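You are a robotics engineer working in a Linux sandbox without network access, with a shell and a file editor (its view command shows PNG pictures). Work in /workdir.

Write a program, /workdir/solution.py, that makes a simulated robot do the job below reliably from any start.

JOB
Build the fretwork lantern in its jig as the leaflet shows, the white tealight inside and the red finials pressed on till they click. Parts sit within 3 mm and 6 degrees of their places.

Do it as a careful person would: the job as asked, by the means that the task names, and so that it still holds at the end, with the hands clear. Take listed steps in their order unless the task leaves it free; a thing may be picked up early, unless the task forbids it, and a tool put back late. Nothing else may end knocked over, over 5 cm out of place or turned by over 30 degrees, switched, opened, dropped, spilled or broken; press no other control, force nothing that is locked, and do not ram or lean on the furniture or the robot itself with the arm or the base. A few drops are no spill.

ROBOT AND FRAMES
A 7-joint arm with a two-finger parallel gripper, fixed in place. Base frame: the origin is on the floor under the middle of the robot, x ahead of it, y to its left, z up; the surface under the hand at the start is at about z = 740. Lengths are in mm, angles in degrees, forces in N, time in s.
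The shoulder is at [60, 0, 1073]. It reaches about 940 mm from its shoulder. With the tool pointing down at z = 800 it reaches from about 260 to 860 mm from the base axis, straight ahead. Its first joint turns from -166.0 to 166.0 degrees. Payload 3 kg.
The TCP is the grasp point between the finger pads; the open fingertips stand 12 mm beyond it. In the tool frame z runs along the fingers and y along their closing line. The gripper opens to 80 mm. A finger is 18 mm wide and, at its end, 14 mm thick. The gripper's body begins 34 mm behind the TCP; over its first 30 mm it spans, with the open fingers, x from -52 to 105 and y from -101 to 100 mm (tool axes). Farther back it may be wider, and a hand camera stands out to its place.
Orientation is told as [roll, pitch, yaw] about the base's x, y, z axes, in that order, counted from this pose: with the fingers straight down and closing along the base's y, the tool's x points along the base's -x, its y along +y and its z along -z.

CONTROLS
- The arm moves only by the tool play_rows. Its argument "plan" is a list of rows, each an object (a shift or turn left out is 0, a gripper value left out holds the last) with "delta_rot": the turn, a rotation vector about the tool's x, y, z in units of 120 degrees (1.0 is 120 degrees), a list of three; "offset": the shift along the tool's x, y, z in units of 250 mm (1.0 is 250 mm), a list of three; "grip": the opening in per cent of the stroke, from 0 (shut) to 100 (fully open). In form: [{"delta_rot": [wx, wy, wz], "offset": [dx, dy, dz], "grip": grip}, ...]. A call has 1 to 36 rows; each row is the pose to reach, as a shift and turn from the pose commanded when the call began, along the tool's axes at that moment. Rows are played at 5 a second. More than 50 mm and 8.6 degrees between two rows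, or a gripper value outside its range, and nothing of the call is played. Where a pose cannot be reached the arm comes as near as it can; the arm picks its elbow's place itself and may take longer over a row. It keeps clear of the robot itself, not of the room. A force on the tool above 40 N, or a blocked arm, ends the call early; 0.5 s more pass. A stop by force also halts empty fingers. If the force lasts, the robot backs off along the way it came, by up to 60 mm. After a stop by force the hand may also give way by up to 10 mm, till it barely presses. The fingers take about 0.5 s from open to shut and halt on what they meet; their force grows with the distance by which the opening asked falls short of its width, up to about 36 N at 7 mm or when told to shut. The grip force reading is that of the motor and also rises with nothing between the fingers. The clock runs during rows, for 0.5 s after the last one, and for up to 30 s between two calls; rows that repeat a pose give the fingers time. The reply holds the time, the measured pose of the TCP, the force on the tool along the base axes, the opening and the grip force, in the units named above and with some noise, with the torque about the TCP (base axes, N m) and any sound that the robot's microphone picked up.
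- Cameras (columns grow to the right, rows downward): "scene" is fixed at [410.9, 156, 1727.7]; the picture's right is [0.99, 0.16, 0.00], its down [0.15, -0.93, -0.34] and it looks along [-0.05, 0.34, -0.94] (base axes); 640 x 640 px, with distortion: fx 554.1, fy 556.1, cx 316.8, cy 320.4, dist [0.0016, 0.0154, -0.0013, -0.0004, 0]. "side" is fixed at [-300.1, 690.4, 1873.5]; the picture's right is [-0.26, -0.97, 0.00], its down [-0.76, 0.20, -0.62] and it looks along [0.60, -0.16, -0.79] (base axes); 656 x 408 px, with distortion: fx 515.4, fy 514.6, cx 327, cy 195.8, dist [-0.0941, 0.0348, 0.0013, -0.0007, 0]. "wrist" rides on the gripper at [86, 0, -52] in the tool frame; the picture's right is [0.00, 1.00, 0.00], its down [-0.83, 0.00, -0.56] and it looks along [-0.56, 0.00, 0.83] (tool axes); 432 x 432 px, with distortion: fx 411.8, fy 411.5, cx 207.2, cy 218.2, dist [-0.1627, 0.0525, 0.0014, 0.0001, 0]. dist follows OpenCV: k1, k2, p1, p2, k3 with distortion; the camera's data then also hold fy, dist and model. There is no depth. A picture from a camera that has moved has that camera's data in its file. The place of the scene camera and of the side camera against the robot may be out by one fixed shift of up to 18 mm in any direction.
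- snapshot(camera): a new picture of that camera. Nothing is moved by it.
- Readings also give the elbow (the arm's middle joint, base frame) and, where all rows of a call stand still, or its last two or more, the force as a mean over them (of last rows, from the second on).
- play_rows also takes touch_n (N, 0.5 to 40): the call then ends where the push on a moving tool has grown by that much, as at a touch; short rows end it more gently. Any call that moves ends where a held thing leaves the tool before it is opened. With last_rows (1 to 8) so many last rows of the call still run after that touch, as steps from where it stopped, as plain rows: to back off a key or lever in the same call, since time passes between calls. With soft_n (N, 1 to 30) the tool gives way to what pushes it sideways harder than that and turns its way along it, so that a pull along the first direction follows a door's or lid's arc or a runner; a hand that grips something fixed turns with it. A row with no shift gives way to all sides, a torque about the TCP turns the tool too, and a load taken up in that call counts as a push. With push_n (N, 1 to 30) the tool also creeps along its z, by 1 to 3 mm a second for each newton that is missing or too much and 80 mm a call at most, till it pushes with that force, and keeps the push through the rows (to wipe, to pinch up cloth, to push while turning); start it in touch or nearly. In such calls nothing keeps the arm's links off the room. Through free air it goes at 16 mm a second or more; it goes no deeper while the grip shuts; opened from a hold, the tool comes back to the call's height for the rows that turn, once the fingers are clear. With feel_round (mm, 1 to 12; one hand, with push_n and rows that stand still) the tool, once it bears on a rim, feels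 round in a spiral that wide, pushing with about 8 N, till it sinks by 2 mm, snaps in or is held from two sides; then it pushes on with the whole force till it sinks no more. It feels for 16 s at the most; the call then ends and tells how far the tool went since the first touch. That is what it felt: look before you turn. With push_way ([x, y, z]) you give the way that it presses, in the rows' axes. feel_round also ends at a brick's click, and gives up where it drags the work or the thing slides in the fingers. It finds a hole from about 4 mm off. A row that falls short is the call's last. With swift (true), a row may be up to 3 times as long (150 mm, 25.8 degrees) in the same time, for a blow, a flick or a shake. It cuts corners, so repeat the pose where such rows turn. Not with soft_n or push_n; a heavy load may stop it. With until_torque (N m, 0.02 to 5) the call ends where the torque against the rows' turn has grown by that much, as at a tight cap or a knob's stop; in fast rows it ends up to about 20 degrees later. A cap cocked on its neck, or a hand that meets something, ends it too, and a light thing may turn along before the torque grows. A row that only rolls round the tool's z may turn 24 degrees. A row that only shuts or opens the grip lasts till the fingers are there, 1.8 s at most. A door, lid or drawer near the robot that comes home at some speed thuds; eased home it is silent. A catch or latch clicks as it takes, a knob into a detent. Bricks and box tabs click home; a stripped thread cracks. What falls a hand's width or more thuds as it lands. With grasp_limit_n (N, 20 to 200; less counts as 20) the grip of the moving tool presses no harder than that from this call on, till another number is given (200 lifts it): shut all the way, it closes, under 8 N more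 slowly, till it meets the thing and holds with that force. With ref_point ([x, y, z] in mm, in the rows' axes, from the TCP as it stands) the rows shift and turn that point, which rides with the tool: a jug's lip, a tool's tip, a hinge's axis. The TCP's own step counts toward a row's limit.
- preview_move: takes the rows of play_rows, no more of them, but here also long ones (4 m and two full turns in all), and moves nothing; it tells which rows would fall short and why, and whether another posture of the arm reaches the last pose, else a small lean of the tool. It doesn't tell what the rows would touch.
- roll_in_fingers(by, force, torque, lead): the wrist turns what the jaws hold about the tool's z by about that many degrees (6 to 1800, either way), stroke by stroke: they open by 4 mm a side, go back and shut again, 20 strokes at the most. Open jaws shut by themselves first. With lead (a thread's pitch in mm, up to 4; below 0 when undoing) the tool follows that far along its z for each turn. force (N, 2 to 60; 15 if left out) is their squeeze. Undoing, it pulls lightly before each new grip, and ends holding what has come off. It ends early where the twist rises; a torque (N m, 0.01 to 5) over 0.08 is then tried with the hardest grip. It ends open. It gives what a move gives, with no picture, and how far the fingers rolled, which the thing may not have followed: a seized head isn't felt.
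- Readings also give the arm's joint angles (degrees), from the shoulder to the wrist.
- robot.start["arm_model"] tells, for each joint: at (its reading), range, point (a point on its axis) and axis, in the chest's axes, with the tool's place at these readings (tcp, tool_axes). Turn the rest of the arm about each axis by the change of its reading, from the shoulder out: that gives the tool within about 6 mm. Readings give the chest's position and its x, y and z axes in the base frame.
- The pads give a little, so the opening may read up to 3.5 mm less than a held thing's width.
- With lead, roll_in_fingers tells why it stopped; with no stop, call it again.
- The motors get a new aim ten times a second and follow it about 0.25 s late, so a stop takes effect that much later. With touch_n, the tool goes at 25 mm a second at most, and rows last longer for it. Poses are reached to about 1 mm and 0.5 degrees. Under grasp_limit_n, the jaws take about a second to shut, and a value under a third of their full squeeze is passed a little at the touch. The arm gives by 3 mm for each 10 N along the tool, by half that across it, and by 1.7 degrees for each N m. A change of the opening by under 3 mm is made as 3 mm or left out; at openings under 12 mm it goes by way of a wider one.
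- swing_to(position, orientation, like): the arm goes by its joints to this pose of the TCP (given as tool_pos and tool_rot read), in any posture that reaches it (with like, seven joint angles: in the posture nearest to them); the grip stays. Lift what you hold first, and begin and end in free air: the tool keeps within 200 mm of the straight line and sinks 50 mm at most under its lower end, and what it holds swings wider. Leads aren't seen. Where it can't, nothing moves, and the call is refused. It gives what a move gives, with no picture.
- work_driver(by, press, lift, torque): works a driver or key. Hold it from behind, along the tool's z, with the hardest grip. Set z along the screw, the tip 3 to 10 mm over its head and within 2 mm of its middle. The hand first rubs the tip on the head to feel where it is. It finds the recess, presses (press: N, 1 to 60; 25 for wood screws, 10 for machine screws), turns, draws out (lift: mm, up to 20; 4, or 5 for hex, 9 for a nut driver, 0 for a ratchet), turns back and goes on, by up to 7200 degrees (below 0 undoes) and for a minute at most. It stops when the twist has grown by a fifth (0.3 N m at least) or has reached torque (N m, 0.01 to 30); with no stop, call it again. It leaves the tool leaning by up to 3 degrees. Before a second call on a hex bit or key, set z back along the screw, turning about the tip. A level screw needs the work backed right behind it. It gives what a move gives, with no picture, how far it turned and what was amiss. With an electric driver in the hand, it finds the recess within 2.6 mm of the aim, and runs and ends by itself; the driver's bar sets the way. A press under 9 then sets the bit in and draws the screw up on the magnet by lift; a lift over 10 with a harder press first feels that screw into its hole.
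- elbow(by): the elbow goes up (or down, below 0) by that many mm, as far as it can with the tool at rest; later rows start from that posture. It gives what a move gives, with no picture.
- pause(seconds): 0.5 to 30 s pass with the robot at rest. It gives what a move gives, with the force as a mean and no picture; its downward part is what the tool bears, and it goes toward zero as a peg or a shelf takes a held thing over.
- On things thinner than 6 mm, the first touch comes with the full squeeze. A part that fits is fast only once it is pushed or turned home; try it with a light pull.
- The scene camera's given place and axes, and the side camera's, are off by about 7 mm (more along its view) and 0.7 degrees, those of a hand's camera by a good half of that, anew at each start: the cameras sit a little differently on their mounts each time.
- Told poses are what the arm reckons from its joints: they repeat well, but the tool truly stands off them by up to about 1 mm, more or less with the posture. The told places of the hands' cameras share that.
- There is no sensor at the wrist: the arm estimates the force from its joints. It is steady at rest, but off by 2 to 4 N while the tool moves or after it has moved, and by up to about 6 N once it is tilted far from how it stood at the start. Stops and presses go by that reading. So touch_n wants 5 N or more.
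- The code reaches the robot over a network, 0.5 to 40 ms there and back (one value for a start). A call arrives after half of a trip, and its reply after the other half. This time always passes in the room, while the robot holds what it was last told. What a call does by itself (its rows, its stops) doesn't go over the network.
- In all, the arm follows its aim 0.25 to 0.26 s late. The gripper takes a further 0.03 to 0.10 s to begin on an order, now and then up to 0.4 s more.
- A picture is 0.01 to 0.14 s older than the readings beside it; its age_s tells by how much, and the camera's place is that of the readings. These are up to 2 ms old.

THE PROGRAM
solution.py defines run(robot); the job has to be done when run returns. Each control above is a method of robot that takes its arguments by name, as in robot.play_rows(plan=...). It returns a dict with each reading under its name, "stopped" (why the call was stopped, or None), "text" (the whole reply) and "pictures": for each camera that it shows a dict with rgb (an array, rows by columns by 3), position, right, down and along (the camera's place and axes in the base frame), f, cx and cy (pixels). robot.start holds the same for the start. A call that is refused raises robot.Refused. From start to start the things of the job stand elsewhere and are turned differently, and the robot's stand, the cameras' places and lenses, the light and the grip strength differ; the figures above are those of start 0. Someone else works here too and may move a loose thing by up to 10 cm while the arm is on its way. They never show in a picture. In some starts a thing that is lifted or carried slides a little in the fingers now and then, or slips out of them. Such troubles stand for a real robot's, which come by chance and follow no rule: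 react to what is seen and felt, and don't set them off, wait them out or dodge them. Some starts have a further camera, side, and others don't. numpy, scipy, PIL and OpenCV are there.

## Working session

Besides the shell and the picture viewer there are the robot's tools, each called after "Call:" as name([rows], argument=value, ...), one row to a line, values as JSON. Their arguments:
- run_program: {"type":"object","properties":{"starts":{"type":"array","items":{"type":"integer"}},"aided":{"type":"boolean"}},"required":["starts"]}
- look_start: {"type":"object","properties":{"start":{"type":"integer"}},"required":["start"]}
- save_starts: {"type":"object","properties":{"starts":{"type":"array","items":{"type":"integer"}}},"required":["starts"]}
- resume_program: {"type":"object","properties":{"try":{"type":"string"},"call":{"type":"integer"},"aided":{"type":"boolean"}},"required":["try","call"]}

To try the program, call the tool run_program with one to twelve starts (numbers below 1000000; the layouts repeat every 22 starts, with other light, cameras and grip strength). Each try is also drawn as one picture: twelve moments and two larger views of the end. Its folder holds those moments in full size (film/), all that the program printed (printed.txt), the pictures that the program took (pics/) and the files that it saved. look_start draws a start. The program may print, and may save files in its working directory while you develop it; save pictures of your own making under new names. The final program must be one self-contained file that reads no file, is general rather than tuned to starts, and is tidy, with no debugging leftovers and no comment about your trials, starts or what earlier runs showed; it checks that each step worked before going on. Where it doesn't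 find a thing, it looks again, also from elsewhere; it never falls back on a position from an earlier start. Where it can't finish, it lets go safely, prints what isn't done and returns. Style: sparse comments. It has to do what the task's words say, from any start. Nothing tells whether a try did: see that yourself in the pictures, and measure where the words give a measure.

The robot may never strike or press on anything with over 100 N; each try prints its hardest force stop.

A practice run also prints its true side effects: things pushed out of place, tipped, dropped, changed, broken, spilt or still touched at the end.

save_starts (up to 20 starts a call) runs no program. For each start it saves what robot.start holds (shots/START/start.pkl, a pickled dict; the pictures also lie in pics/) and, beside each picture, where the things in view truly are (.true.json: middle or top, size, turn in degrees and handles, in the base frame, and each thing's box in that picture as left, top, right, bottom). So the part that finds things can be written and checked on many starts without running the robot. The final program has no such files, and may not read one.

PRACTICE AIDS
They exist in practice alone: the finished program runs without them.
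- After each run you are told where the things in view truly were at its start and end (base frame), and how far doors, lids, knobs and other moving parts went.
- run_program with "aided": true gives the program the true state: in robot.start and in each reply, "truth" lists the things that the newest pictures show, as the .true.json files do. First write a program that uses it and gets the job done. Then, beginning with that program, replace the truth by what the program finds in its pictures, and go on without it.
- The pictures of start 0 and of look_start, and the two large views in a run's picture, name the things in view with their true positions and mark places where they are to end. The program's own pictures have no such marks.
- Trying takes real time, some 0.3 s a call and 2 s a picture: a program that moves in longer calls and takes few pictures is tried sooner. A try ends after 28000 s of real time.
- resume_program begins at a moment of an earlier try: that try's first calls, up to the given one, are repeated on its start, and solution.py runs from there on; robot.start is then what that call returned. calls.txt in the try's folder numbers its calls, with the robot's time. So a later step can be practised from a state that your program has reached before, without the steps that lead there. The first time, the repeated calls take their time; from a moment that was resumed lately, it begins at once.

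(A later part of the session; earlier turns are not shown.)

```bash
cd /workdir && ls && wc -l src/* && cat mk && cat src/90_job.py
```

```text
dev
final_v1.py
final_v2.py
final_v3.py
final_v4.py
final_v5.py
mk
pics
runs
shots
solution.py
src
src_v1
src_v2
src_v3
src_v4
src_v5
src_v6
src_v7
src_v8
start0
w
  142 src/10_core.py
  250 src/20_view.py
   94 src/30_arm.py
  124 src/40_kit.py
   62 src/50_room.py
  200 src/60_bench.py
  143 src/70_hand.py
  114 src/75_grasp.py
  231 src/80_take.py
  201 src/85_mend.py
  157 src/90_job.py
 1718 total
#!/bin/bash
cd /workdir
if [ "$1" = final ]; then cat src/*.py | grep -v '^ *note(' > solution.py; else cat src/*.py dev/debug.py "$@" > solution.py; fi
python3 -m pyflakes solution.py 2>/dev/null | head; python3 -c "import ast;ast.parse(open('solution.py').read())"; wc -l solution.py


# ---------------------------------------------------------------- the job

def turns(offset, yaws):
    return [Pose(offset, Rz(yaw)) for yaw in yaws]


# The parts in the leaflet's order, each with the poses on the base in which it may end, and how deep it enters.
PLAN = [(TEALIGHT, turns(RECESS * Z, range(0, 360, 30)), BASE_TOP - RECESS),
        *((POST, turns(Rz(yaw) @ vec(-SPAN, -SPAN, BASE_TOP), [yaw]), TENON) for yaw in (90, 0, 180, 270)),
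        *((PANEL, turns(Rz(yaw) @ vec(SPAN, 0, BASE_TOP), (yaw + 90, yaw - 90)), POST_HEIGHT) for yaw in (-90, 0, 180, 90)),
        (ROOF, turns((BASE_TOP + POST_HEIGHT) * Z, (0, 90, 180, 270)), PEG_TOP - POST_HEIGHT),
        *((FINIAL, turns([i * SPAN, j * SPAN, BASE_TOP + POST_HEIGHT + ROOF_THICK], range(0, 360, 15)), 12) for i, j in CORNERS)]


class Builder(Mender):
    """Works through the plan."""

    def __init__(self, robot):
        super().__init__(robot)
        self.hopeless = []

    @property
    def progress(self):
        return sum(part.built for part in self.bench.parts) if self.bench else 0

    def begin(self):
        for side in (1, -1):
            self.stand_aside(side)
            view = self.arm.overview()
            self.bench = Bench.seen_in(view)
            if self.bench:
                break
        else:
            raise Mishap("the jig is not to be seen")
        self.bench.stock()
        self.bench.survey(view)
        self.calibrate()
        self.bench.stock()
        for post in self.bench.waiting(POST):
            self.read_grooves(post)
        self.survey()

    def comb(self):
        """Looks over the table from close by as long as a loose part is missing."""
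        for x, y in ((110, 0), (60, 220), (0, 440), (-220, 330), (-220, 110), (-220, -110), (-220, -330), (0, -440), (60, -220), (240, -330)):
            view = set(LOOSE) & set(self.bench.missing()) and self.view_of(self.bench.site([x, y, 0]), 380)
            if view:
                self.bench.search(view)

    def find(self, shape):
        """The loose parts of that kind. If none is known, it looks again, and then from close by."""
        bench = self.bench
        for side in (1, -1):
            if not bench.waiting(shape):
                self.survey(side, tidy=False)
        if not bench.waiting(shape):
            self.comb()
        for y in (0, 250):
            if not bench.waiting(shape):
                bench.parts += filter(None, [self.look_for(shape, bench.site([0, y, 0]), self.survey(tidy=False))])
        if not bench.waiting(shape):
            raise Trouble(f"a {shape.name} is nowhere to be seen")
        return bench.waiting(shape)[::1 if shape in LOOSE else -1]

    def take_down(self, part):
        """Takes the lantern apart again until a part beside it can be moved. False if there is no point in that."""
        bench = self.bench
        if self.progress < 2 or bench.count(FINIAL) or part in self.hopeless or np.linalg.norm(part.middle - bench.base.p) > 250:
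            return False
        note("take down", part, self.progress)
        for shape, places, _ in PLAN[1:self.progress][::-1]:
            last = min(bench.parts, key=lambda other: np.linalg.norm(other.middle - bench.base(places[0](shape.middle))))
            if not (shape is not ROOF and self.put_in_rack(last) or shape is not POST and self.lay_aside(last)):
                break
            if self.put_right(part):
                return True
        self.hopeless.append(part)
        return True

    def shut_in(self, effort):
        """The finials that could not be taken with that effort once the lantern stands."""
        later = self.bench.fixtures() + self.bench.others + [LANTERN.placed(self.bench.base)]
        return [part for part in self.bench.waiting(FINIAL) if not any(cost < effort for cost, *_ in self.rank(loose_grasps(part), later))]

    def free_finials(self):
        for part in self.shut_in(25):
            note("shut in", part, self.bench.site.inv()(part.middle))
            self.lay_aside(part)
        for _ in range(4):
            if not any(self.put_right(part) or self.take_down(part) for part in self.shut_in(np.inf)):
                break

    def build_next(self):
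        """Builds in the part that is due; first it sees to those gone astray, and makes room where none can be taken."""
        moved = []
        for _ in range(24):
            shape, places, depth = PLAN[self.progress]
            parts = self.find(shape)
            if shape is TEALIGHT and parts[0].same_as(Part(shape, self.bench.base @ places[0], 0)):
                parts[0].built, parts[0].astray = True, False
                return
            if any(self.put_right(part) for part in self.bench.parts if part.astray):
                continue
            if any(self.build_in(part, [self.bench.base @ place for place in places], depth) for part in parts if not part.astray):
                return
            near = [other for kind in LOOSE[::-1] for other in self.bench.waiting(kind)
                    if other not in moved and any(np.linalg.norm(other.middle - part.middle) < 130 for part in parts)]
            moved.append(next(filter(self.lay_aside, near), None) or next(filter(self.make_room, near), None))
            if not moved[-1] and not any(self.take_down(part) or self.jog(part) for part in parts if part.astray):
                self.find_again(parts[0], parts[0].middle)
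                raise Mishap(f"no {shape.name} can be taken")
        raise Trouble(f"no {shape.name} can be brought to where it can be taken")

    def advance(self):
        """Builds in one more part. Each stage begins with a look at the whole table."""
        if self.progress == len(PLAN):
            return
        if self.progress and not self.bench.count(FINIAL):
            if not self.bench.count(PLAN[self.progress][0]):
                self.survey(tidy=not self.bench.missing())
                self.comb()
            self.free_finials()
        self.build_next()

    def persist(self, step):
        """Does the step; after a mishap it frees the hand, looks afresh and takes it up again."""
        for attempt in range(12):
            try:
                if attempt:
                    self.recover()
                return step()
            except (Mishap, self.arm.robot.Refused) as mishap:
                note("MISHAP", None, str(mishap))
                note("look", self.held)
                last = mishap
        raise Trouble(last)

    def build(self):
        self.persist(self.begin)
        for _ in range(4 * len(PLAN)):
            self.persist(self.advance)
        if self.progress < len(PLAN):
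            raise Trouble("the work does not get on")


def run(robot):
    builder = Builder(robot)
    try:
        builder.build()
    except Exception as trouble:
        note("trace")
        print(f"Stopped: {trouble}. Not built in: {', '.join(shape.name for shape, *_ in PLAN[builder.progress:])}.")
    for finish in (builder.let_go, builder.stand_aside):
            finish()
```

```bash
cd /workdir && cat src/10_core.py src/30_arm.py src/40_kit.py src/50_room.py
```

```text
"""Builds the fretwork lantern: tealight, posts, panels, roof, finials."""
import contextlib
import functools
import itertools

import cv2
import numpy as np
from scipy.optimize import least_squares
from scipy.spatial.transform import Rotation

X, Y, Z = np.eye(3)
TOOL_DOWN = np.diag([-1.0, 1.0, -1.0])


class Trouble(Exception):
    """A step that could not be done."""


class Mishap(Trouble):
    """Something went wrong that a fresh look may put right."""


def vec(*v):
    return np.array(v, float)


def unit(v):
    return v / np.linalg.norm(v, axis=-1, keepdims=True)


def turn(rotvec):
    return Rotation.from_rotvec(np.asarray(rotvec, float), degrees=True).as_matrix()


def turn_of(R):
    return Rotation.from_matrix(R).as_rotvec(degrees=True)


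def Rz(angle):
    return turn(Z * angle)


def tool(yaw, pitch=0.0, roll=0.0):
    return Rotation.from_euler("xyz", [roll, pitch, yaw], degrees=True).as_matrix() @ TOOL_DOWN


def heading(v):
    return float(np.degrees(np.arctan2(v[1], v[0])))


def wrap(angle, period=360.0):
    return (angle + period / 2) % period - period / 2


def best(scored):
    return max(scored, key=lambda item: item[0])


class Pose:
    def __init__(self, p=(0, 0, 0), R=np.eye(3)):
        self.p, self.R = np.array(p, float), np.array(R, float)

    def __matmul__(self, other):
        return Pose(self(other.p), self.R @ other.R)

    def __call__(self, points):
        return np.asarray(points, float) @ self.R.T + self.p

    def __add__(self, shift):
        return Pose(self.p + shift, self.R)

    def inv(self):
        return Pose(-self.R.T @ self.p, self.R.T)

    def nudged(self, d):
        """Shifted by d[:3] and turned by d[3:], both in its own axes."""
        return self @ Pose(d[:3], turn(d[3:6]))

    def toward(self, other, share):
        return Pose(self.p + (other.p - self.p) * share, self.R @ turn(turn_of(self.R.T @ other.R) * share))

    def gap(self, other):
        return np.linalg.norm(other.p - self.p), np.linalg.norm(turn_of(self.R.T @ other.R))

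    def at_height(self, z):
        return Pose([self.p[0], self.p[1], z], self.R)

    def turned(self, frame, angle):
        """Turned about the frame's z axis."""
        return frame @ Pose(R=Rz(angle)) @ frame.inv() @ self

    @property
    def yaw(self):
        return heading(self.R[:, 0])


class Chain:
    """Kinematics of the arm, for many postures at once."""

    def __init__(self, start):
        model = start["arm_model"]
        chest = Pose(start["chest position"], np.array(start["chest axes"]).T)
        self.zero = np.array(model["at"])
        self.low, self.high = np.array(model["range"]).T
        self.points = chest(model["point"])
        self.axes = unit(np.array(model["axis"]) @ chest.R.T)
        self.tcp = chest @ Pose(model["tcp"], np.array(model["tool_axes"]).T)
        self.cross = np.array([np.cross(a, np.eye(3)).T for a in self.axes])

    def forward(self, q):
        angle = np.radians(np.atleast_2d(q) - self.zero)
        R, t = np.tile(np.eye(3), (len(angle), 1, 1)), np.zeros((len(angle), 3))
        axes, points = [], []
        for a, axis, point, K in zip(angle.T, self.axes, self.points, self.cross):
            axes.append(R @ axis)
            points.append(R @ point + t)
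            R = R @ (np.eye(3) + np.sin(a)[:, None, None] * K + (1 - np.cos(a))[:, None, None] * (K @ K))
            t = points[-1] - R @ point
        return R @ self.tcp.p + t, R @ self.tcp.R, np.stack(axes, 1), np.stack(points, 1)

    def inverse(self, poses, seed=None):
        """Easy postures for the poses, and by how many degrees each stays off the joint limits."""
        p, R = np.array([a.p for a in poses]), np.array([a.R for a in poses])
        if seed is None:
            q = np.tile(vec(0, 15, 0, 115, 0, 50, 0), (len(p), 1))
            wrist = p - 207 * R[:, :, 2]
            q[:, 0] = np.degrees(np.arctan2(wrist[:, 1], wrist[:, 0] - self.points[0, 0]))
            middle = (self.low[6] + self.high[6]) / 2
            q[:, 6] = middle + wrap(q[:, 0] - np.degrees(np.arctan2(-R[:, 0, 1], R[:, 1, 1])) - middle)
        else:
            q = np.broadcast_to(seed, (len(p), 7)).copy()
        for step in range(40):
            p_now, R_now, axes, points = self.forward(q)
            miss = np.c_[(p - p_now) / 300, Rotation.from_matrix(R @ R_now.transpose(0, 2, 1)).as_rotvec()]
            J = np.concatenate([np.cross(axes, p_now[:, None] - points) / 300, axes], 2).transpose(0, 2, 1)
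            wish = np.clip(self.low + 25 - q, 0, None) - np.clip(q - self.high + 25, 0, None)
            wish = np.radians(wish - np.clip(q * vec(0, 0, 0.3, 0, 0.06, 0, 0), -4, 4)) * (step < 32)
            gain = np.linalg.solve(J @ J.transpose(0, 2, 1) + 1e-3 * np.eye(6), miss[..., None] - J @ wish[..., None])
            dq = np.degrees(wish + (J.transpose(0, 2, 1) @ gain)[..., 0])
            q = np.clip(q + dq / np.maximum(1, np.abs(dq).max(1, keepdims=True) / 20), self.low, self.high)
        spare = np.minimum(q - self.low - vec(0, 0, 0, 24, 0, 0, 0), self.high - q).min(1)
        return q, np.where(np.abs(miss).max(1) < 2e-3, spare, -1.0)


# ---------------------------------------------------------------- the arm

FINGER_END = 9.5
TILT = np.radians(34.25)
MOUNT = Pose([86.4, 0, -52], [[0, -np.cos(TILT), -np.sin(TILT)], [1, 0, 0], [0, -np.sin(TILT), np.cos(TILT)]])


class Arm:
    """Moves and looks in true coordinates, given the joints' zero errors and the camera's true mount."""

    def __init__(self, robot):
        self.robot, self.chain = robot, Chain(robot.start)
        self.mount, self.joint_error = MOUNT, np.zeros(7)
        self.read(robot.start)
        self.aim = self.pose

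    def read(self, reply):
        self.reply, self.stopped = reply, reply.get("stopped")
        roll, pitch, yaw = reply["tool_rot"]
        self.told = Pose(reply["tool_pos"], tool(yaw, pitch, roll))
        self.q, self.width = np.array(reply["joint angles"], float), float(reply["width"])
        self.force = np.array(reply["contact_force"], float)
        self.joints = [a[0] for a in self.chain.forward(self.q)[2:]]
        self.pose = self.corrected(self.told, self.joints, self.joint_error)

    @staticmethod
    def corrected(told, joints, error):
        axes, points = joints
        return Pose(told.p + np.radians(error) @ np.cross(axes, told.p - points), turn(error @ axes) @ told.R)

    def play(self, poses, grip=None, **options):
        back = self.aim.inv()
        rows = [{"offset": (d.p / 250).tolist(), "delta_rot": (turn_of(d.R) / 120).tolist()}
                for d in (back @ pose for pose in poses)]
        if grip is not None:
            for row in rows:
                row["grip"] = float(np.clip(grip / 0.8, 0, 100))
        self.read(self.robot.play_rows(plan=rows, **options))
        self.aim = self.pose if self.stopped else poses[-1]
        return not self.stopped

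    def move(self, *path, step=40.0, rest=0, **options):
        """Straight lines through the poses, step mm a row. False if something stopped it."""
        poses, last = [], self.aim
        for goal in path:
            far, round_by = last.gap(goal)
            count = max(1, int(np.ceil(max(far / step, round_by / 8))))
            poses += [last.toward(goal, (i + 1) / count) for i in range(count)]
            last = goal
        poses += [last] * rest
        return all(self.play(poses[i:i + 36], **options) for i in range(0, len(poses), 36))

    def settle(self, goal, point=(0, 0, 0), within=0.6):
        """Takes out what the servos leave over, for a point that rides with the tool."""
        for gain in (1.0, 0.6, 0.5, 0.4):
            miss = goal(point) - self.pose(point)
            if np.linalg.norm(miss * vec(1, 1, 0.4)) < within:
                break
            self.aim = goal + -gain * miss
            self.move(goal)
        self.aim = goal

    def swing(self, posture):
        path = [Pose(p, R) for p, R in zip(*self.chain.forward(np.linspace(self.q, posture, 12))[:2])]
        angles = Rotation.from_matrix(path[-1].R @ TOOL_DOWN).as_euler("xyz", degrees=True)
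        try:
            self.read(self.robot.swing_to(position=path[-1].p.tolist(), orientation=angles.tolist(), like=posture.tolist()))
        except self.robot.Refused:
            note("REFUSED", None, self.q, posture, sys.exc_info()[1])
            return self.move(*path, touch_n=15)
        self.aim = self.pose
        return not self.stopped

    def grip(self, opening, limit=200):
        self.play([self.aim] * 2, opening, grasp_limit_n=limit)
        return self.width

    def look(self):
        picture = self.robot.snapshot(camera="wrist")["pictures"]["wrist"]
        view = View(picture)
        view.told = Pose(self.told.p, view.pose.R @ MOUNT.R.T)
        view.joints, view.width = self.joints, self.width
        view.hand = self.corrected(view.told, self.joints, self.joint_error)
        view.pose = view.hand @ self.mount
        for side in (1, -1):
            inner = side * (self.width / 2 - 1.5)
            view.cover(view.hand(corners([-10, inner, -12], [10, inner + side * 17, FINGER_END + 1])))
            view.cover(view.hand(corners([-11, inner + side * 8, -30], [11, inner + side * 30, -4])))
        return view

    def overview(self):
        return View(self.robot.snapshot(camera="scene")["pictures"]["scene"])


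# ---------------------------------------------------------------- the kit
# The site's frame lies on the table under the jig's middle, with y toward the racks.

TABLE, BASE_TOP, RECESS, POST_HEIGHT, PEG_TOP, ROOF_THICK, SPAN = 740.0, 22.0, 14.5, 100.0, 122.0, 10.0, 48.0
TENON, SLOT_DEPTH = 17.0, 20.0
RACK_PLACES, POST_ROW, PANEL_ROW = (-84, -28, 28, 84), 170.0, 290.0
CORNERS = ((-1, -1), (1, -1), (1, 1), (-1, 1))
ANY, LIGHTER, DARKER = (0, 0, 0), (1, 1, 1), (-1, -1, -1)
OFF_WOOD, ONTO_WOOD, OFF_RED, OFF_PINE = (-1, 0, 0.8), (0.7, 0, -1), (-1, 1.3, 0), (-1, -1, 0.3)


class Box:
    def __init__(self, low, high, pose=Pose()):
        low, high = np.asarray(low, float), np.asarray(high, float)
        self.pose, self.half = pose @ Pose((low + high) / 2), (high - low) / 2

    def placed(self, pose, grow=0.0):
        return Box(-self.half - grow, self.half + grow, pose @ self.pose)

    def corners(self, grow=0.0):
        return self.pose(corners(-self.half - grow, self.half + grow))


class Shape:
    """Convex pieces, the change of colour off their outline, marks on faces that look up, a point to press on,
    and by colour some points that show it."""

    def __init__(self, name, pieces, change, marks=None, top=None, **dabs):
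        self.name, self.pieces, self.change, self.marks, self.top, self.dabs = name, pieces, change, marks, top, dabs
        self.boxes = [Box(piece.min(0), piece.max(0)) for piece in pieces]
        self.middle = self.boxes[0].pose.p

    def edges(self, view, pose):
        eye = pose.inv()(view.pose.p)
        edges = silhouette(self.pieces, eye, self.change, max(1.0, np.linalg.norm(eye - self.middle) / 150))
        return edges + self.marks if self.marks and eye[2] > self.marks.at[:, 2].max() else edges


def square(half, bottom, top):
    return corners([-half, -half, bottom], [half, half, top])


def rings(count, *profile):
    return np.vstack([circle([0, 0, z], r, 0, count).at for r, z in profile])


def mirrored(*points):
    return np.array([(side * x, 0, z) for x, z in points for side in (1, -1)], float)


TEALIGHT = Shape("tealight", [lathe((19.1, 0), (19.1, 17))], ANY, circle([0, 0, 17], 19.1, DARKER, 48), white=rings(8, (16, 16), (8, 16)))
PEG = Shape("peg", [lathe((3.6, POST_HEIGHT), (3.6, PEG_TOP - 5), (1.7, PEG_TOP))], OFF_PINE)
POST = Shape("post", [square(10, 0, POST_HEIGHT), np.vstack([square(6, -15, 0), square(4.3, -17, -15)]), *PEG.pieces], ANY, top=PEG_TOP * Z,
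             dark=np.vstack([square(3, -14, -7), *(square(8, z, z + 19) for z in (2, 40, 79))]), pine=np.outer(range(104, 121, 2), Z))
PANEL = Shape("panel", [np.vstack([corners([-42.5, -2, 3], [42.5, 2, 99.5]), corners([-39.5, -2, 0], [39.5, 2, 3])])], OFF_PINE, top=99.5 * Z,
              pine=mirrored((12, 4), (38, 5), (39, 28), (39, 50), (39, 72), (39, 96), (12, 96), (24, 81), (28, 75)),
              dark=mirrored((4, 78), (23, 20), (8, 20)))
ROOF = Shape("roof", [np.vstack([square(65, 0, ROOF_THICK - 1.5), square(63.5, 0, ROOF_THICK)]), lathe((23.3, ROOF_THICK), (23.3, 28.5), (22, 30))],
             OFF_WOOD, sum(circle([i * SPAN, j * SPAN, 9.6], 4, (1, 0, 0), 16) for i, j in CORNERS), (-14, -14, 30),
             dark=np.vstack([square(62, 2, 8), rings(4, (62, 5), (21, 28)), rings(8, (45, 5))]))
FINIAL = Shape("finial", [lathe((9.7, 0), (9.8, 13), (8.3, 17.6), (3.4, 22)), lathe((3.4, 22), (2.6, 25))], OFF_RED, top=25 * Z,
               red=rings(6, (8.5, 1), (8.5, 13), (1.5, 23)))
KIT = {TEALIGHT: 1, POST: 4, PANEL: 4, ROOF: 1, FINIAL: 4}
LOOSE = (TEALIGHT, ROOF, FINIAL)

JIG = [Box([-45, -84, 0], [45, 84, 12]), Box([-84, -45, 0], [84, 45, 12]), Box([-65, -65, 0], [65, 65, BASE_TOP])]
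LANTERN = Box([-66, -66, 0], [66, 66, 157])
RACKS = [Box([-120, POST_ROW - 22, 0], [120, POST_ROW + 22, 22]), Box([-110, PANEL_ROW - 55, 0], [110, PANEL_ROW + 55, 24])]
RACK_ENDS = [(Pose([-110, PANEL_ROW, 0], Rz(180)), 55), (Pose([-120, POST_ROW, 0], Rz(180)), 22)]
LANE = Box([-225, -400, 0], [-185, 400, 200])
SCREWS = sum(circle([i * a, j * b, 12.05], 3.56, ONTO_WOOD, 16) for i, j in CORNERS for a, b in ((74.78, 32.88), (32.88, 74.78)))
BASE_MARKS = sum(oblong([i * SPAN, j * SPAN, BASE_TOP - 1], 6.3, 6.3, (1, 0, 0)) for i, j in CORNERS)
BASE_IN_JIG = Shape("base", [box.corners() for box in JIG], OFF_WOOD, SCREWS + BASE_MARKS)
POST_PLACES = [Pose([x, POST_ROW, BASE_TOP]) for x in RACK_PLACES]
PANEL_PLACES = [Pose([x, PANEL_ROW, 4], Rz(90)) for x in RACK_PLACES]
SITE = Shape("site", [box.corners() for box in JIG + RACKS] + [place(POST.pieces[0]) for place in POST_PLACES]
             + [place(PANEL.pieces[0]) for place in PANEL_PLACES], OFF_WOOD)
LEAN = Pose(R=turn(30 * Y))
LEAFLET = Shape("leaflet", [LEAN(corners([0, -212, 0], [1, 212, 305]))], DARKER)
LEAFLET_STAND = [Box([0, -212, 0], [4, 212, 306], LEAN), Box([0, -212, -5], [190, 212, 0]), Box([0, -130, 0], [165, 130, 306], LEAN)]
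LYING, ON_SHOULDER = Pose([-12.5, 0, 9.8], turn(90 * Y)), Pose([-12, 0, 13.1], turn(106.5 * Y))
AT_REST = {TEALIGHT: Pose(), POST: Pose([-50, 0, 10], turn(90 * Y)), PANEL: Pose([-50, 0, 42.5], turn(90 * Y)), ROOF: Pose(), FINIAL: LYING}
STEADY = {TEALIGHT: 120, ROOF: 25}
ON_TABLE = (30, 30, 0.01, 0.01, 0.01, 30)


def warmth(rgb):
    return np.log((rgb[..., 0] + 4) / (rgb[..., 2] + 4))


def colours(view):
    """Masks of what is wooden, dark wood, pine, red and white, told against the grey of the table."""
    rgb, clear = view.smooth, view.hidden == 0
    grey = clear & (np.abs(warmth(rgb)) < 0.4) & (rgb.sum(2) > 0.7 * np.percentile(rgb.sum(2)[clear], 70))
    rgb = rgb * (128 / np.median(rgb[grey], axis=0))
    ruddy, yellow = -np.diff(np.log(rgb + 4)).transpose(2, 0, 1)
    red = rgb @ vec(1, -2, 1) > 0.19 * rgb.sum(2) + 10
    pine = (yellow > np.maximum(0.3, 1.4 * ruddy)) & (ruddy < 0.42)
    white = (rgb.min(2) > 165) | ((rgb[..., 0] > 140) & (np.abs(warmth(rgb) - 0.16) < 0.09))
    masks = {"wood": (warmth(rgb) > 0.42) & ~red, "dark": (ruddy > 0.38) & ~pine & ~red, "pine": pine, "red": red, "white": white}
    return {colour: mask & clear for colour, mask in masks.items()}


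def find_site(view, near, reach, yaws):
    """Matches the plan of jig and racks to the wooden parts of the picture. Gives the pose and the match (to 1)."""
    step, size = 4.0, 95
    span = step * np.arange(-size - reach // step, size + reach // step + 1)
    uv = view.project(np.stack(np.broadcast_arrays(near[0] + span, near[1] + span[:, None], TABLE + 20), -1))
    seen = view.sees(uv).astype(np.float32)
    wood = (2 * view.sample(uv, colours(view)["wood"].astype(np.float32)) - 1) * seen
    found = (-1, None)
    for yaw in yaws:
        plan = np.zeros((2 * size + 1,) * 2, np.uint8)
        for box in JIG + RACKS:
            cv2.fillConvexPoly(plan, cv2.convexHull(np.rint((box.corners(-2) @ Rz(yaw).T)[:, :2] / step + size).astype(np.int32)), 1)
        plan = 2 * plan.astype(np.float32) - cv2.dilate(plan, cv2.getStructuringElement(cv2.MORPH_ELLIPSE, (15, 15)))
        score = cv2.matchTemplate(wood, plan, cv2.TM_CCORR)
        _, top, _, (i, j) = cv2.minMaxLoc(score)
        if top > found[0]:
            in_view = (np.abs(plan) * seen[j:j + len(plan), i:i + len(plan)]).sum()
            found = top, Pose([near[0] + span[i + size], near[1] + span[j + size], TABLE], Rz(yaw)), top / in_view
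    return found[1:]


# ---------------------------------------------------------------- keeping clear

BODY = [Box([-32, -103, -105], [32, 103, -60]), Box([-26, -102, -60], [26, 102, -34]), Box([-54, -45, -95], [-26, 45, -41]),
        Box([26, -18, -95], [110, 18, -40]), Box([-52, -98, -155], [52, 112, -105]), Box([-52, -52, -295], [52, 52, -155])]
FINGER = [Box([-half, 0, back], [half, thick, front])
          for half, thick, back, front in ((9, 14, -6, 12), (10, 17.5, -10, -6), (10, 21, -15, -10), (11, 26.5, -34, -15))]
FOREARM = [Box([-400, -62, -62], [-58, 135, 62])] + [Box([-58, -62, -28], [58, 135, 28], Pose(R=turn(angle * Y))) for angle in (0, 60, 120)]
FAR_ENOUGH, BATCH = 40.0, 600


def table_top(height=TABLE):
    return Box([-1500, -1500, -100], [1500, 1500, height])


def stacked(boxes):
    return np.array([b.pose.p for b in boxes]), np.array([b.pose.R for b in boxes]), np.array([b.half for b in boxes])


def carried(boxes, p, R):
    """The boxes at each of the poses: middles, axes and half sizes, by pose and box."""
    middle, axes, half = stacked(boxes)
    return p[:, None] + middle @ R.transpose(0, 2, 1), R[:, None] @ axes, np.tile(half, (len(p), 1, 1))


def fingers(p, R, width):
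    sides = (carried(FINGER, p + side[:, :, 1] * np.reshape(width, (-1, 1)) / 2, side) for side in (R, R @ Rz(180)))
    return [np.concatenate(pair, 1) for pair in zip(*sides)]


def links(chain, q):
    _, _, axes, points = chain.forward(q)
    return carried(FOREARM, points[:, 5], np.stack([axes[:, 4], axes[:, 5], np.cross(axes[:, 4], axes[:, 5])], -1))


def clearance(moving, fixed):
    """By pose, the least gap between the moving boxes and the fixed ones; negative where they overlap."""
    (p, R, half), (fixed_p, fixed_R, fixed_half) = moving, stacked(fixed)
    if len(p) > BATCH:
        return np.concatenate([clearance([a[i:i + BATCH] for a in moving], fixed) for i in range(0, len(p), BATCH)])
    extent, fixed_extent = (np.abs(R) * half[..., None, :]).sum(-1), (np.abs(fixed_R) * fixed_half[:, None]).sum(-1)
    rough = (np.abs(p[:, :, None] - fixed_p) - extent[:, :, None] - fixed_extent).max(-1)
    n, k, m = np.nonzero(rough < FAR_ENOUGH)
    a, b = R[n, k].transpose(0, 2, 1), fixed_R[m].transpose(0, 2, 1)
    ways = np.concatenate([a, b, unit(np.cross(a[:, :, None], b[:, None]).reshape(-1, 9, 3) + 1e-7)], 1)
    gaps = (np.abs(ways @ (p[n, k] - fixed_p[m])[..., None]) - np.abs(ways @ R[n, k]) @ half[n, k, :, None]
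            - np.abs(ways @ fixed_R[m]) @ fixed_half[m, :, None])
    least = np.full(len(p), FAR_ENOUGH)
    np.minimum.at(least, n, gaps.max((1, 2), initial=-1e3))
    return least


def distances(points, boxes):
    """For each point, how far it is from the nearest of the boxes."""
    middle, axes, half = stacked(boxes)
    beyond = np.abs(np.einsum("nmi,mij->nmj", points[:, None] - middle, axes)) - half
    return np.linalg.norm(beyond.clip(0), axis=2).min(1)


def as_arrays(poses):
    return np.array([a.p for a in poses]), np.array([a.R for a in poses])
```

```bash
cd /workdir && cat src/60_bench.py src/70_hand.py
```

```text
# ---------------------------------------------------------------- the things on the table

class Part:
    """A part's pose, how far it may be from there, whether it lies any old way, and whether it is built in."""

    def __init__(self, shape, pose, slack, astray=False):
        self.shape, self.pose, self.slack, self.astray, self.built = shape, pose, slack, astray, False

    @property
    def middle(self):
        return self.pose(self.shape.middle)

    def same_as(self, other):
        return (self.shape is other.shape and np.linalg.norm(self.middle - other.middle) < 3
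                and self.pose.R[:, 2] @ other.pose.R[:, 2] > np.cos(np.radians(4)))

    def boxes(self):
        return [box.placed(self.pose, self.slack) for box in self.shape.boxes]


def resting(shape, spot, spread=0):
    """Poses in which the shape may rest at a spot of the table."""
    if shape is FINIAL:
        return [spot @ Pose(R=Rz(yaw)) @ LYING for yaw in range(0, 360, 15)] + [spot]
    return [spot @ Pose(R=Rz(yaw)) for yaw in (range(-spread, spread + 1, 2) if shape is ROOF else [0])]


def alike(shape, pose):
    """The poses, turned about the shape's own axis, that look like this one."""
    return [pose @ Pose(R=Rz(yaw)) for yaw in range(0, 360, {POST: 90, ROOF: 90, PANEL: 180}.get(shape, 5))]


def right_way_up(views, pose):
    """A panel's pose, or that pose end over end: whichever has the windows where the views are darker."""
    def lightness(pose):
        return sum(np.log(view.sample(view.project(pose(PANEL.dabs["dark"]))) + 4)[:, 1].sum() for view in views if view.hand)
    return min((pose, pose @ Pose(PANEL.top, turn(180 * Y))), key=lightness)


def sunk(points):
    """How deep points in the site's frame lie in the table, the jig or a rack."""
    inside = [(box.half - np.abs(points - box.pose.p)).min(-1) for box in JIG + RACKS]
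    return np.max(inside + [-points[..., 2]], axis=0).clip(0, 10)


def support(views, shape, site, p, R):
    """For each pose, how well the views' evidence bears out the shape's colours."""
    if len(p) > BATCH:
        return np.concatenate([support(views, shape, site, p[i:i + BATCH], R[i:i + BATCH]) for i in range(0, len(p), BATCH)])
    total = STEADY.get(shape, 0) * (R[:, 2, 2] - 1)
    slotted = (np.abs(R[:, 2, 2]) > 0.95) & (shape in (POST, PANEL))
    for colour, dabs in shape.dabs.items():
        points = p[:, None] + dabs @ R.transpose(0, 2, 1)
        total -= 0.15 * len(views) * sunk(site.inv()(points)).sum(1) * ~slotted
        for view in views:
            uv = view.project(points)
            total += np.where(view.sees(uv) & view.unblocked(points, uv), view.nearest(uv, view.evidence[colour]), -0.1).sum(1)
    return total


def hunches(views, shape, site, rng):
    """Random poses that put a point of the shape on the ray of a pixel of its colour that nothing known accounts for."""
    p, R, count = [np.zeros((0, 3))], [np.zeros((0, 3, 3))], 32000 // len(views)
    for view in views:
        for colour, dabs in shape.dabs.items():
            pixels = np.argwhere(view.evidence[colour] > 0.8)[:, ::-1]
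            pixels = pixels[np.linalg.norm(view.on_level(pixels, site.p[2]) - site.p, axis=1) < 520] if len(pixels) else pixels
            if len(pixels):
                tumble = 0.12 if shape in STEADY else 1
                R.append(Rotation.from_quat(rng.normal(size=(count, 4)) * (tumble, tumble, 1, 1)).as_matrix())
                points = view.on_level(rng.choice(pixels, count), site.p[2] + 200 * rng.random(count) ** 2)
                p.append(points - (R[-1] @ rng.choice(dabs, count)[..., None])[..., 0])
    return np.vstack(p), np.vstack(R)


def track_down(views, shape, site, guesses):
    """The pose, of any kind, in which the views show a part that the bench does not know; first the share of its edges that agree."""
    rng = np.random.default_rng(len(views))
    p, R = hunches(views, shape, site, rng)
    score = support(views, shape, site, p, R)
    for scale in np.geomspace(1, 0.05, 24):
        keep = np.argsort(-score)[:int(300 * scale)]
        p, R, score = p[keep], R[keep], score[keep]
        for _ in range(12 if len(p) else 0):
            flip = 90 * np.eye(3)[rng.integers(3, size=len(p))] * rng.choice([0, 0, 0, 0, 0, 1, -1, 2], (len(p), 1))
            size = scale * rng.random((len(p), 1))
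            new_R = R @ turn(flip) @ turn(20 * size * rng.normal(size=p.shape))
            new_p = p + (R - new_R) @ shape.middle + 14 * size * rng.normal(size=p.shape)
            new_score = support(views, shape, site, new_p, new_R)
            up = new_score > score
            p[up], R[up], score[up] = new_p[up], new_R[up], new_score[up]
    close = [view for view in views if view.hand]
    starts = [Pose(p[i], R[i] @ Rz(roll)) for i in np.argsort(-score)[:3] if score[i] > 0 for roll in ((0, 30, 60) if shape is POST else [0])]
    if starts and shape is FINIAL:
        starts = resting(FINIAL, Pose(starts[0](shape.middle) - 10 * Z))[::3]
    fits = [refine(close, shape, pose, Pose(pose(shape.middle)), (5, 5, 5, 6, 6, 6), (6, 4, 2.5, 1.5)) for pose in starts + guesses]
    note("tracked", None, -np.sort(-score)[:3], np.array([share for share, _ in fits]))
    return best(fits + [(0, None)])


def patches(view, mask, level):
    """Oblongs round the mask's patches, taken to lie at that level: middle and turn, and the two sides."""
    for contour in cv2.findContours(mask.astype(np.uint8), cv2.RETR_EXTERNAL, cv2.CHAIN_APPROX_NONE)[0]:
        middle, sides, yaw = cv2.minAreaRect(view.on_level(contour[:, 0], level)[:, :2].astype(np.float32))
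        yield Pose([*middle, level], Rz(yaw)), np.array(sides)


class Bench:
    """Where the jig, the parts and the things to keep clear of are."""

    def __init__(self, site, eye, leaflet):
        self.site, self.base, self.eye, self.leaflet = site, site, eye, leaflet
        self.parts, self.others = [], []

    @classmethod
    def seen_in(cls, view):
        """From a picture of the scene camera; None if it does not show the jig, the racks and the leaflet."""
        site, match = find_site(view, view.on_level(view.centre, TABLE)[0], 300, range(0, 360, 4))
        share, site = refine([view], SITE, site, site, (15, 15, 15, 0.7, 0.7, 3), (8, 5, 3, 2, 1.5))
        eye, site = site.inv() @ view.pose, Pose(site.p, Rz(site.yaw)).at_height(TABLE)
        view.pose = site @ eye
        middle = site @ Pose([200, 0, 0])
        agreed, leaflet = locate(view, LEAFLET, [middle.turned(middle, yaw) for yaw in range(-12, 13, 2)], middle, 200, ON_TABLE)
        note("bench", None, match, share, agreed)
        return cls(site, eye, site.inv() @ leaflet) if match > 0.6 and min(share, agreed) > 0.4 else None

    @property
    def table(self):
        return self.site.p[2]

    def stock(self):
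        self.parts = [Part(shape, self.site @ place, 1.0)
                      for shape, places in ((POST, POST_PLACES), (PANEL, PANEL_PLACES)) for place in places]

    def waiting(self, shape):
        return [part for part in self.parts if part.shape is shape and not part.built]

    def count(self, shape):
        return sum(part.shape is shape and part.built for part in self.parts)

    def fixtures(self):
        return [box.placed(self.site) for box in JIG + RACKS] + [box.placed(self.site @ self.leaflet, 4) for box in LEAFLET_STAND]

    def obstacles(self, without=None):
        return self.fixtures() + self.others + [box for part in self.parts if part is not without for box in part.boxes()]

    def weigh(self, view, shape):
        """Notes in the view, for each colour of the shape, where it is news (1), accounted for (0) or absent (-1)."""
        view.block(self.obstacles() + [table_top(self.table)])
        masks = colours(view)
        for colour in shape.dabs:
            boxes = self.others + [LEAFLET_STAND[0].placed(self.site @ self.leaflet, 6)] + [JIG[2].placed(self.site)] * (colour == "dark")
            known = np.zeros_like(view.hidden)
            for part in self.parts:
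                dabs = part.shape.dabs.get(colour, ())
                boxes += [Box(dabs.min(0) - 4, dabs.max(0) + 4, part.pose)] if len(dabs) else []
            for box in boxes:
                view.cover(box.corners(), known)
            seen = np.clip(2.5 * cv2.GaussianBlur(masks[colour].astype(np.float32), (0, 0), 1.5) - 0.3, 0, 1)
            view.evidence[colour] = seen * (known == 0) + seen - 1
        return view

    def missing(self):
        return [shape for shape, count in KIT.items() for _ in range(count - sum(part.shape is shape for part in self.parts))]

    def survey(self, view, tidy=True):
        """Finds the loose parts afresh in a picture from the scene camera; on a tidy bench, also the things that lie about."""
        view.pose = self.site @ self.eye
        known = [part for part in self.parts if part.shape in LOOSE and not (part.built or part.astray)]
        self.parts = [part for part in self.parts if part not in known]
        masks = self.search(view, known)
        for part in known:
            hidden = not view.sees(view.project(part.boxes()[0].corners())).all()
            if hidden and part not in self.parts and part.shape in self.missing():
                self.parts.append(part)
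        if tidy:
            rest = cv2.morphologyEx((masks["wood"] & (view.hidden == 0)).astype(np.uint8), cv2.MORPH_OPEN, np.ones((5, 5)))
            self.others = [Box([*-sides / 2 - 2, -20], [*sides / 2 + 2, 5], spot) for spot, sides in patches(view, rest, self.table + 20)]
        view.hidden[:] = 0

    def search(self, view, known=()):
        """Adds the loose parts that the picture shows, and hides in it all that is accounted for."""
        view.cover((self.site @ self.leaflet)(LEAFLET_STAND[0].corners()))
        for box in [box.placed(self.site) for box in JIG + RACKS] + [box for part in self.parts for box in part.boxes()]:
            view.cover(box.corners(), grow=1)
        masks = colours(view)
        for shape, colour, height, least, most in ((TEALIGHT, "white", 17, 20, 50), (ROOF, "wood", 10, 105, 155), (FINIAL, "red", 10, 6, 34)):
            spots = [spot.at_height(self.table) for spot, sides in patches(view, masks[colour], self.table + height)
                     if least < sides.min() and sides.max() < most and spot.gap(self.site)[0] < 600]
            for spot in sorted(spots, key=lambda spot: spot.gap(self.site)[0]):
                share, pose = locate(view, shape, resting(shape, spot, 4), spot, 5, ON_TABLE)
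                part = Part(shape, pose, 3.0)
                if share > 0.5 and shape in self.missing():
                    same = [old for old in known if old.shape is shape and np.linalg.norm(old.middle - part.middle) < 6]
                    self.parts.append(same[0] if same else part)
                    self.others = [box for box in self.others if np.linalg.norm(box.pose.p - part.middle) > 30]
                    view.cover(pose(np.vstack(shape.pieces)), grow=3)
        return masks


# ---------------------------------------------------------------- finding the way

class Mover:
    """Takes the hand from place to place, clear of what the bench knows."""

    def __init__(self, robot):
        self.arm, self.bench = Arm(robot), None
        self.held, self.hold = None, None
        scene = View(robot.start["pictures"]["scene"])
        self.bearing = heading(scene.on_level(scene.centre, TABLE)[0])

    def judge(self, poses, width, obstacles):
        """Postures for the poses, and what each costs: more in a tight spot, infinite where it can't be taken."""
        (p, R), table = as_arrays(poses), table_top(self.bench.table)
        tips = clearance(fingers(p, R, width), obstacles + [table_top(self.bench.table - 6)])
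        body = clearance(carried(BODY, p, R), obstacles + [table])
        q, cost = np.zeros((len(p), 7)), np.full(len(p), np.inf)
        free = np.flatnonzero((tips > 0.8) & (body > 2.5))
        if len(free):
            q[free], spare = self.arm.chain.inverse([poses[i] for i in free])
            wrist = clearance(links(self.arm.chain, q[free]), obstacles + [table])
            tight = sum(weight * np.clip(want - got, 0, None) for weight, want, got in (
                (0.4, 25, spare), (1.5, 5, tips[free]), (0.7, 14, body[free]), (0.3, 30, wrist)))
            cost[free] = np.where((spare > 4) & (wrist > 5), tight + 0.05 * np.abs(q[free, 2]), np.inf)
        return q, cost

    def way_is_clear(self, path, obstacles):
        p, R = self.arm.chain.forward(path)[:2]
        boxes = BODY + ([box.placed(self.hold) for box in self.held.shape.boxes] if self.held else [])
        return all(clearance(moving, obstacles).min() > 20
                   for moving in (carried(boxes, p, R), fingers(p, R, self.arm.width), links(self.arm.chain, path)))

    def route(self, goal, like):
        """The lowest clear way by the joints: the poses over both ends, and the postures from one to the other."""
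        arm = self.arm
        obstacles = [table_top()] + (self.bench.obstacles(self.held) if self.bench else [])
        ends, postures = [arm.pose, goal], np.array([arm.q, like])
        for level in min(arm.pose.p[2], goal.p[2]) + np.arange(0, 330, 20):
            raised = [pose.at_height(max(level, pose.p[2])) for pose in ends]
            q, spare = arm.chain.inverse(raised, postures)
            for i in np.flatnonzero(spare > -0.5):
                ends[i], postures[i] = raised[i], q[i]
            # Where the hand can rise no further, the shoulder lifts the whole arm.
            tops = postures.copy()
            tops[:, 1] -= [np.degrees(max(level - end.p[2], 0) / np.hypot(*end.p[:2])) for end in ends]
            if self.way_is_clear(np.linspace(*tops, 60), obstacles):
                return ends, [postures[0], *np.linspace(*tops, 2 + int(np.abs(tops[1] - tops[0])[:6].max() // 70)), postures[1]]

    def travel(self, goal, like=None, detour=True):
        """Straight up, across and straight down."""
        arm = self.arm
        like = arm.chain.inverse([goal])[0][0] if like is None else like
        route = self.route(goal, like)
        if not route:
            if not detour:
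                raise Mishap("there is no clear way")
            self.travel(Pose(Rz(self.bearing) @ vec(480, 0, TABLE + 300), tool(self.bearing)), detour=False)
            return self.travel(goal, like, detour=False)
        (first, last), postures = route
        clear = first.p[2] <= arm.pose.p[2] or arm.move(first)
        for before, q in zip(postures, postures[1:]):
            clear = clear and (np.allclose(q, before) or arm.swing(q))
        if not (clear and arm.move(last, goal)):
            raise Mishap(arm.stopped)

    def go_to_best(self, poses, costs, width):
        q, cost = self.judge(poses, width, self.bench.obstacles(self.held))
        cost = cost + costs + 0.01 * np.abs(q - self.arm.q).sum(1)
        if np.isfinite(cost.min()):
            self.travel(poses[cost.argmin()], q[cost.argmin()])
        return np.isfinite(cost.min())

    def view_of(self, point, distance, pitches=(34, 20, 0, -20), yaws=range(0, 360, 30)):
        """Looks at the point, if it can be done, at the first of the pitches that comes easily."""
        camera = (MOUNT @ Pose([0, 0, distance])).inv()
        poses = [Pose(point, tool(self.bench.site.yaw + yaw, pitch) @ MOUNT.R) @ camera for pitch in pitches for yaw in yaws]
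        if self.go_to_best(poses, 3.0 * np.repeat(range(len(pitches)), len(yaws)), self.arm.width):
            return self.arm.look()

    def stand_aside(self, side=1):
        bearing = self.bearing + 52 * side
        if not self.bench:
            self.arm.move(self.arm.pose.at_height(max(self.arm.pose.p[2], TABLE + 320)))
        self.travel(Pose(Rz(bearing) @ vec(530, 0, TABLE + 320), tool(bearing)))

    def calibrate(self):
        """Finds the jig, the camera's mount and the joints' zero errors from views of the jig and the fingers."""
        arm, bench, views = self.arm, self.bench, []
        for yaw, pitch, distance, opening in ((0, 20, 340, 60), (0, -10, 240, 50), (-90, 0, 240, 10), (-60, 40, 220, 40),
                                              (30, 35, 220, 20), (90, 0, 240, 30), (120, 40, 220, 60), (180, 10, 250, 14),
                                              (170, 45, 220, 45)):
            arm.grip(opening)
            view = self.view_of(bench.site([0, 0, 15]), distance, [pitch], [yaw - 20, yaw, yaw + 20])
            if view:
                view.hidden[:] = 0
                share, view.site = locate(view, BASE_IN_JIG, [bench.site], bench.site, 14 if views else 45, (30, 30, 8, 0.5, 0.5, 3))
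                if share > 0.4:
                    views.append(view)
                    bench.site = Pose(view.site.p, Rz(view.site.yaw)).at_height(TABLE)
        if len(views) < 5:
            raise Trouble("the hand's camera does not find the jig")
        arm.mount, arm.joint_error, bench.site, bench.base = adjust(views, bench.site)
        arm.read(arm.reply)
        arm.aim = arm.pose


def pad_edges(width):
    """The edges of the dark pads in the tool's frame."""
    return sum(line([9, s * (width / 2 + 9.45), -2], [9, s * (width / 2 + 9.4), 8.5], s * Y, LIGHTER, 1.0)
               + line([9, s * (width / 2 + 3), 9.5], [9, s * (width / 2 + 7.5), 9.5], Z, LIGHTER, 1.0) for s in (1, -1))


def adjust(views, site):
    """The mount, joint errors, jig and base that explain all views best."""
    spread = np.r_[[5] * 3, [0.5] * 3, [0.15] * 6, 20, 20, 3, 3, 1, 1, 1]

    def model(x):
        jig = site.nudged([*x[12:15], 0, 0, x[15]])
        return MOUNT.nudged(x[:6]), np.r_[0, x[6:12]], jig, jig.nudged([*x[16:18], 0, 0, 0, x[18]])

    def frames(x):
        mount, error, jig, base = model(x)
        hands = [Arm.corrected(view.told, view.joints, error) for view in views]
        return [(hand @ mount, (jig, base, hand)) for hand in hands]

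    def misses(x):
        return np.concatenate([((view.project(places[k](at), camera) - found) * n).sum(1)
                               for view, (camera, places), marks in zip(views, frames(x), traced) for k, at, found, n in marks])

    x = np.zeros(len(spread))
    for stage, reach in enumerate((2.5, 6, 3, 1.5)):
        traced = []
        for view, (camera, places) in zip(views, frames(x)):
            if stage:
                view.pose = camera
            traced.append([])
            for k, edges in enumerate((SCREWS, BASE_MARKS, pad_edges(view.width))[:3 if stage else 2]):
                found, n, ok, _ = trace(view, edges.placed(places[k] if stage else view.site), reach if k == 2 else min(reach, 2.5))
                traced[-1].append((k, edges.at[ok], found[ok], n[ok]))
        x = least_squares(lambda x: np.r_[soften(misses(x), 4 if stage == 0 else reach / 4), 1.5 * x / spread], x, method="lm").x
    return model(x)
```

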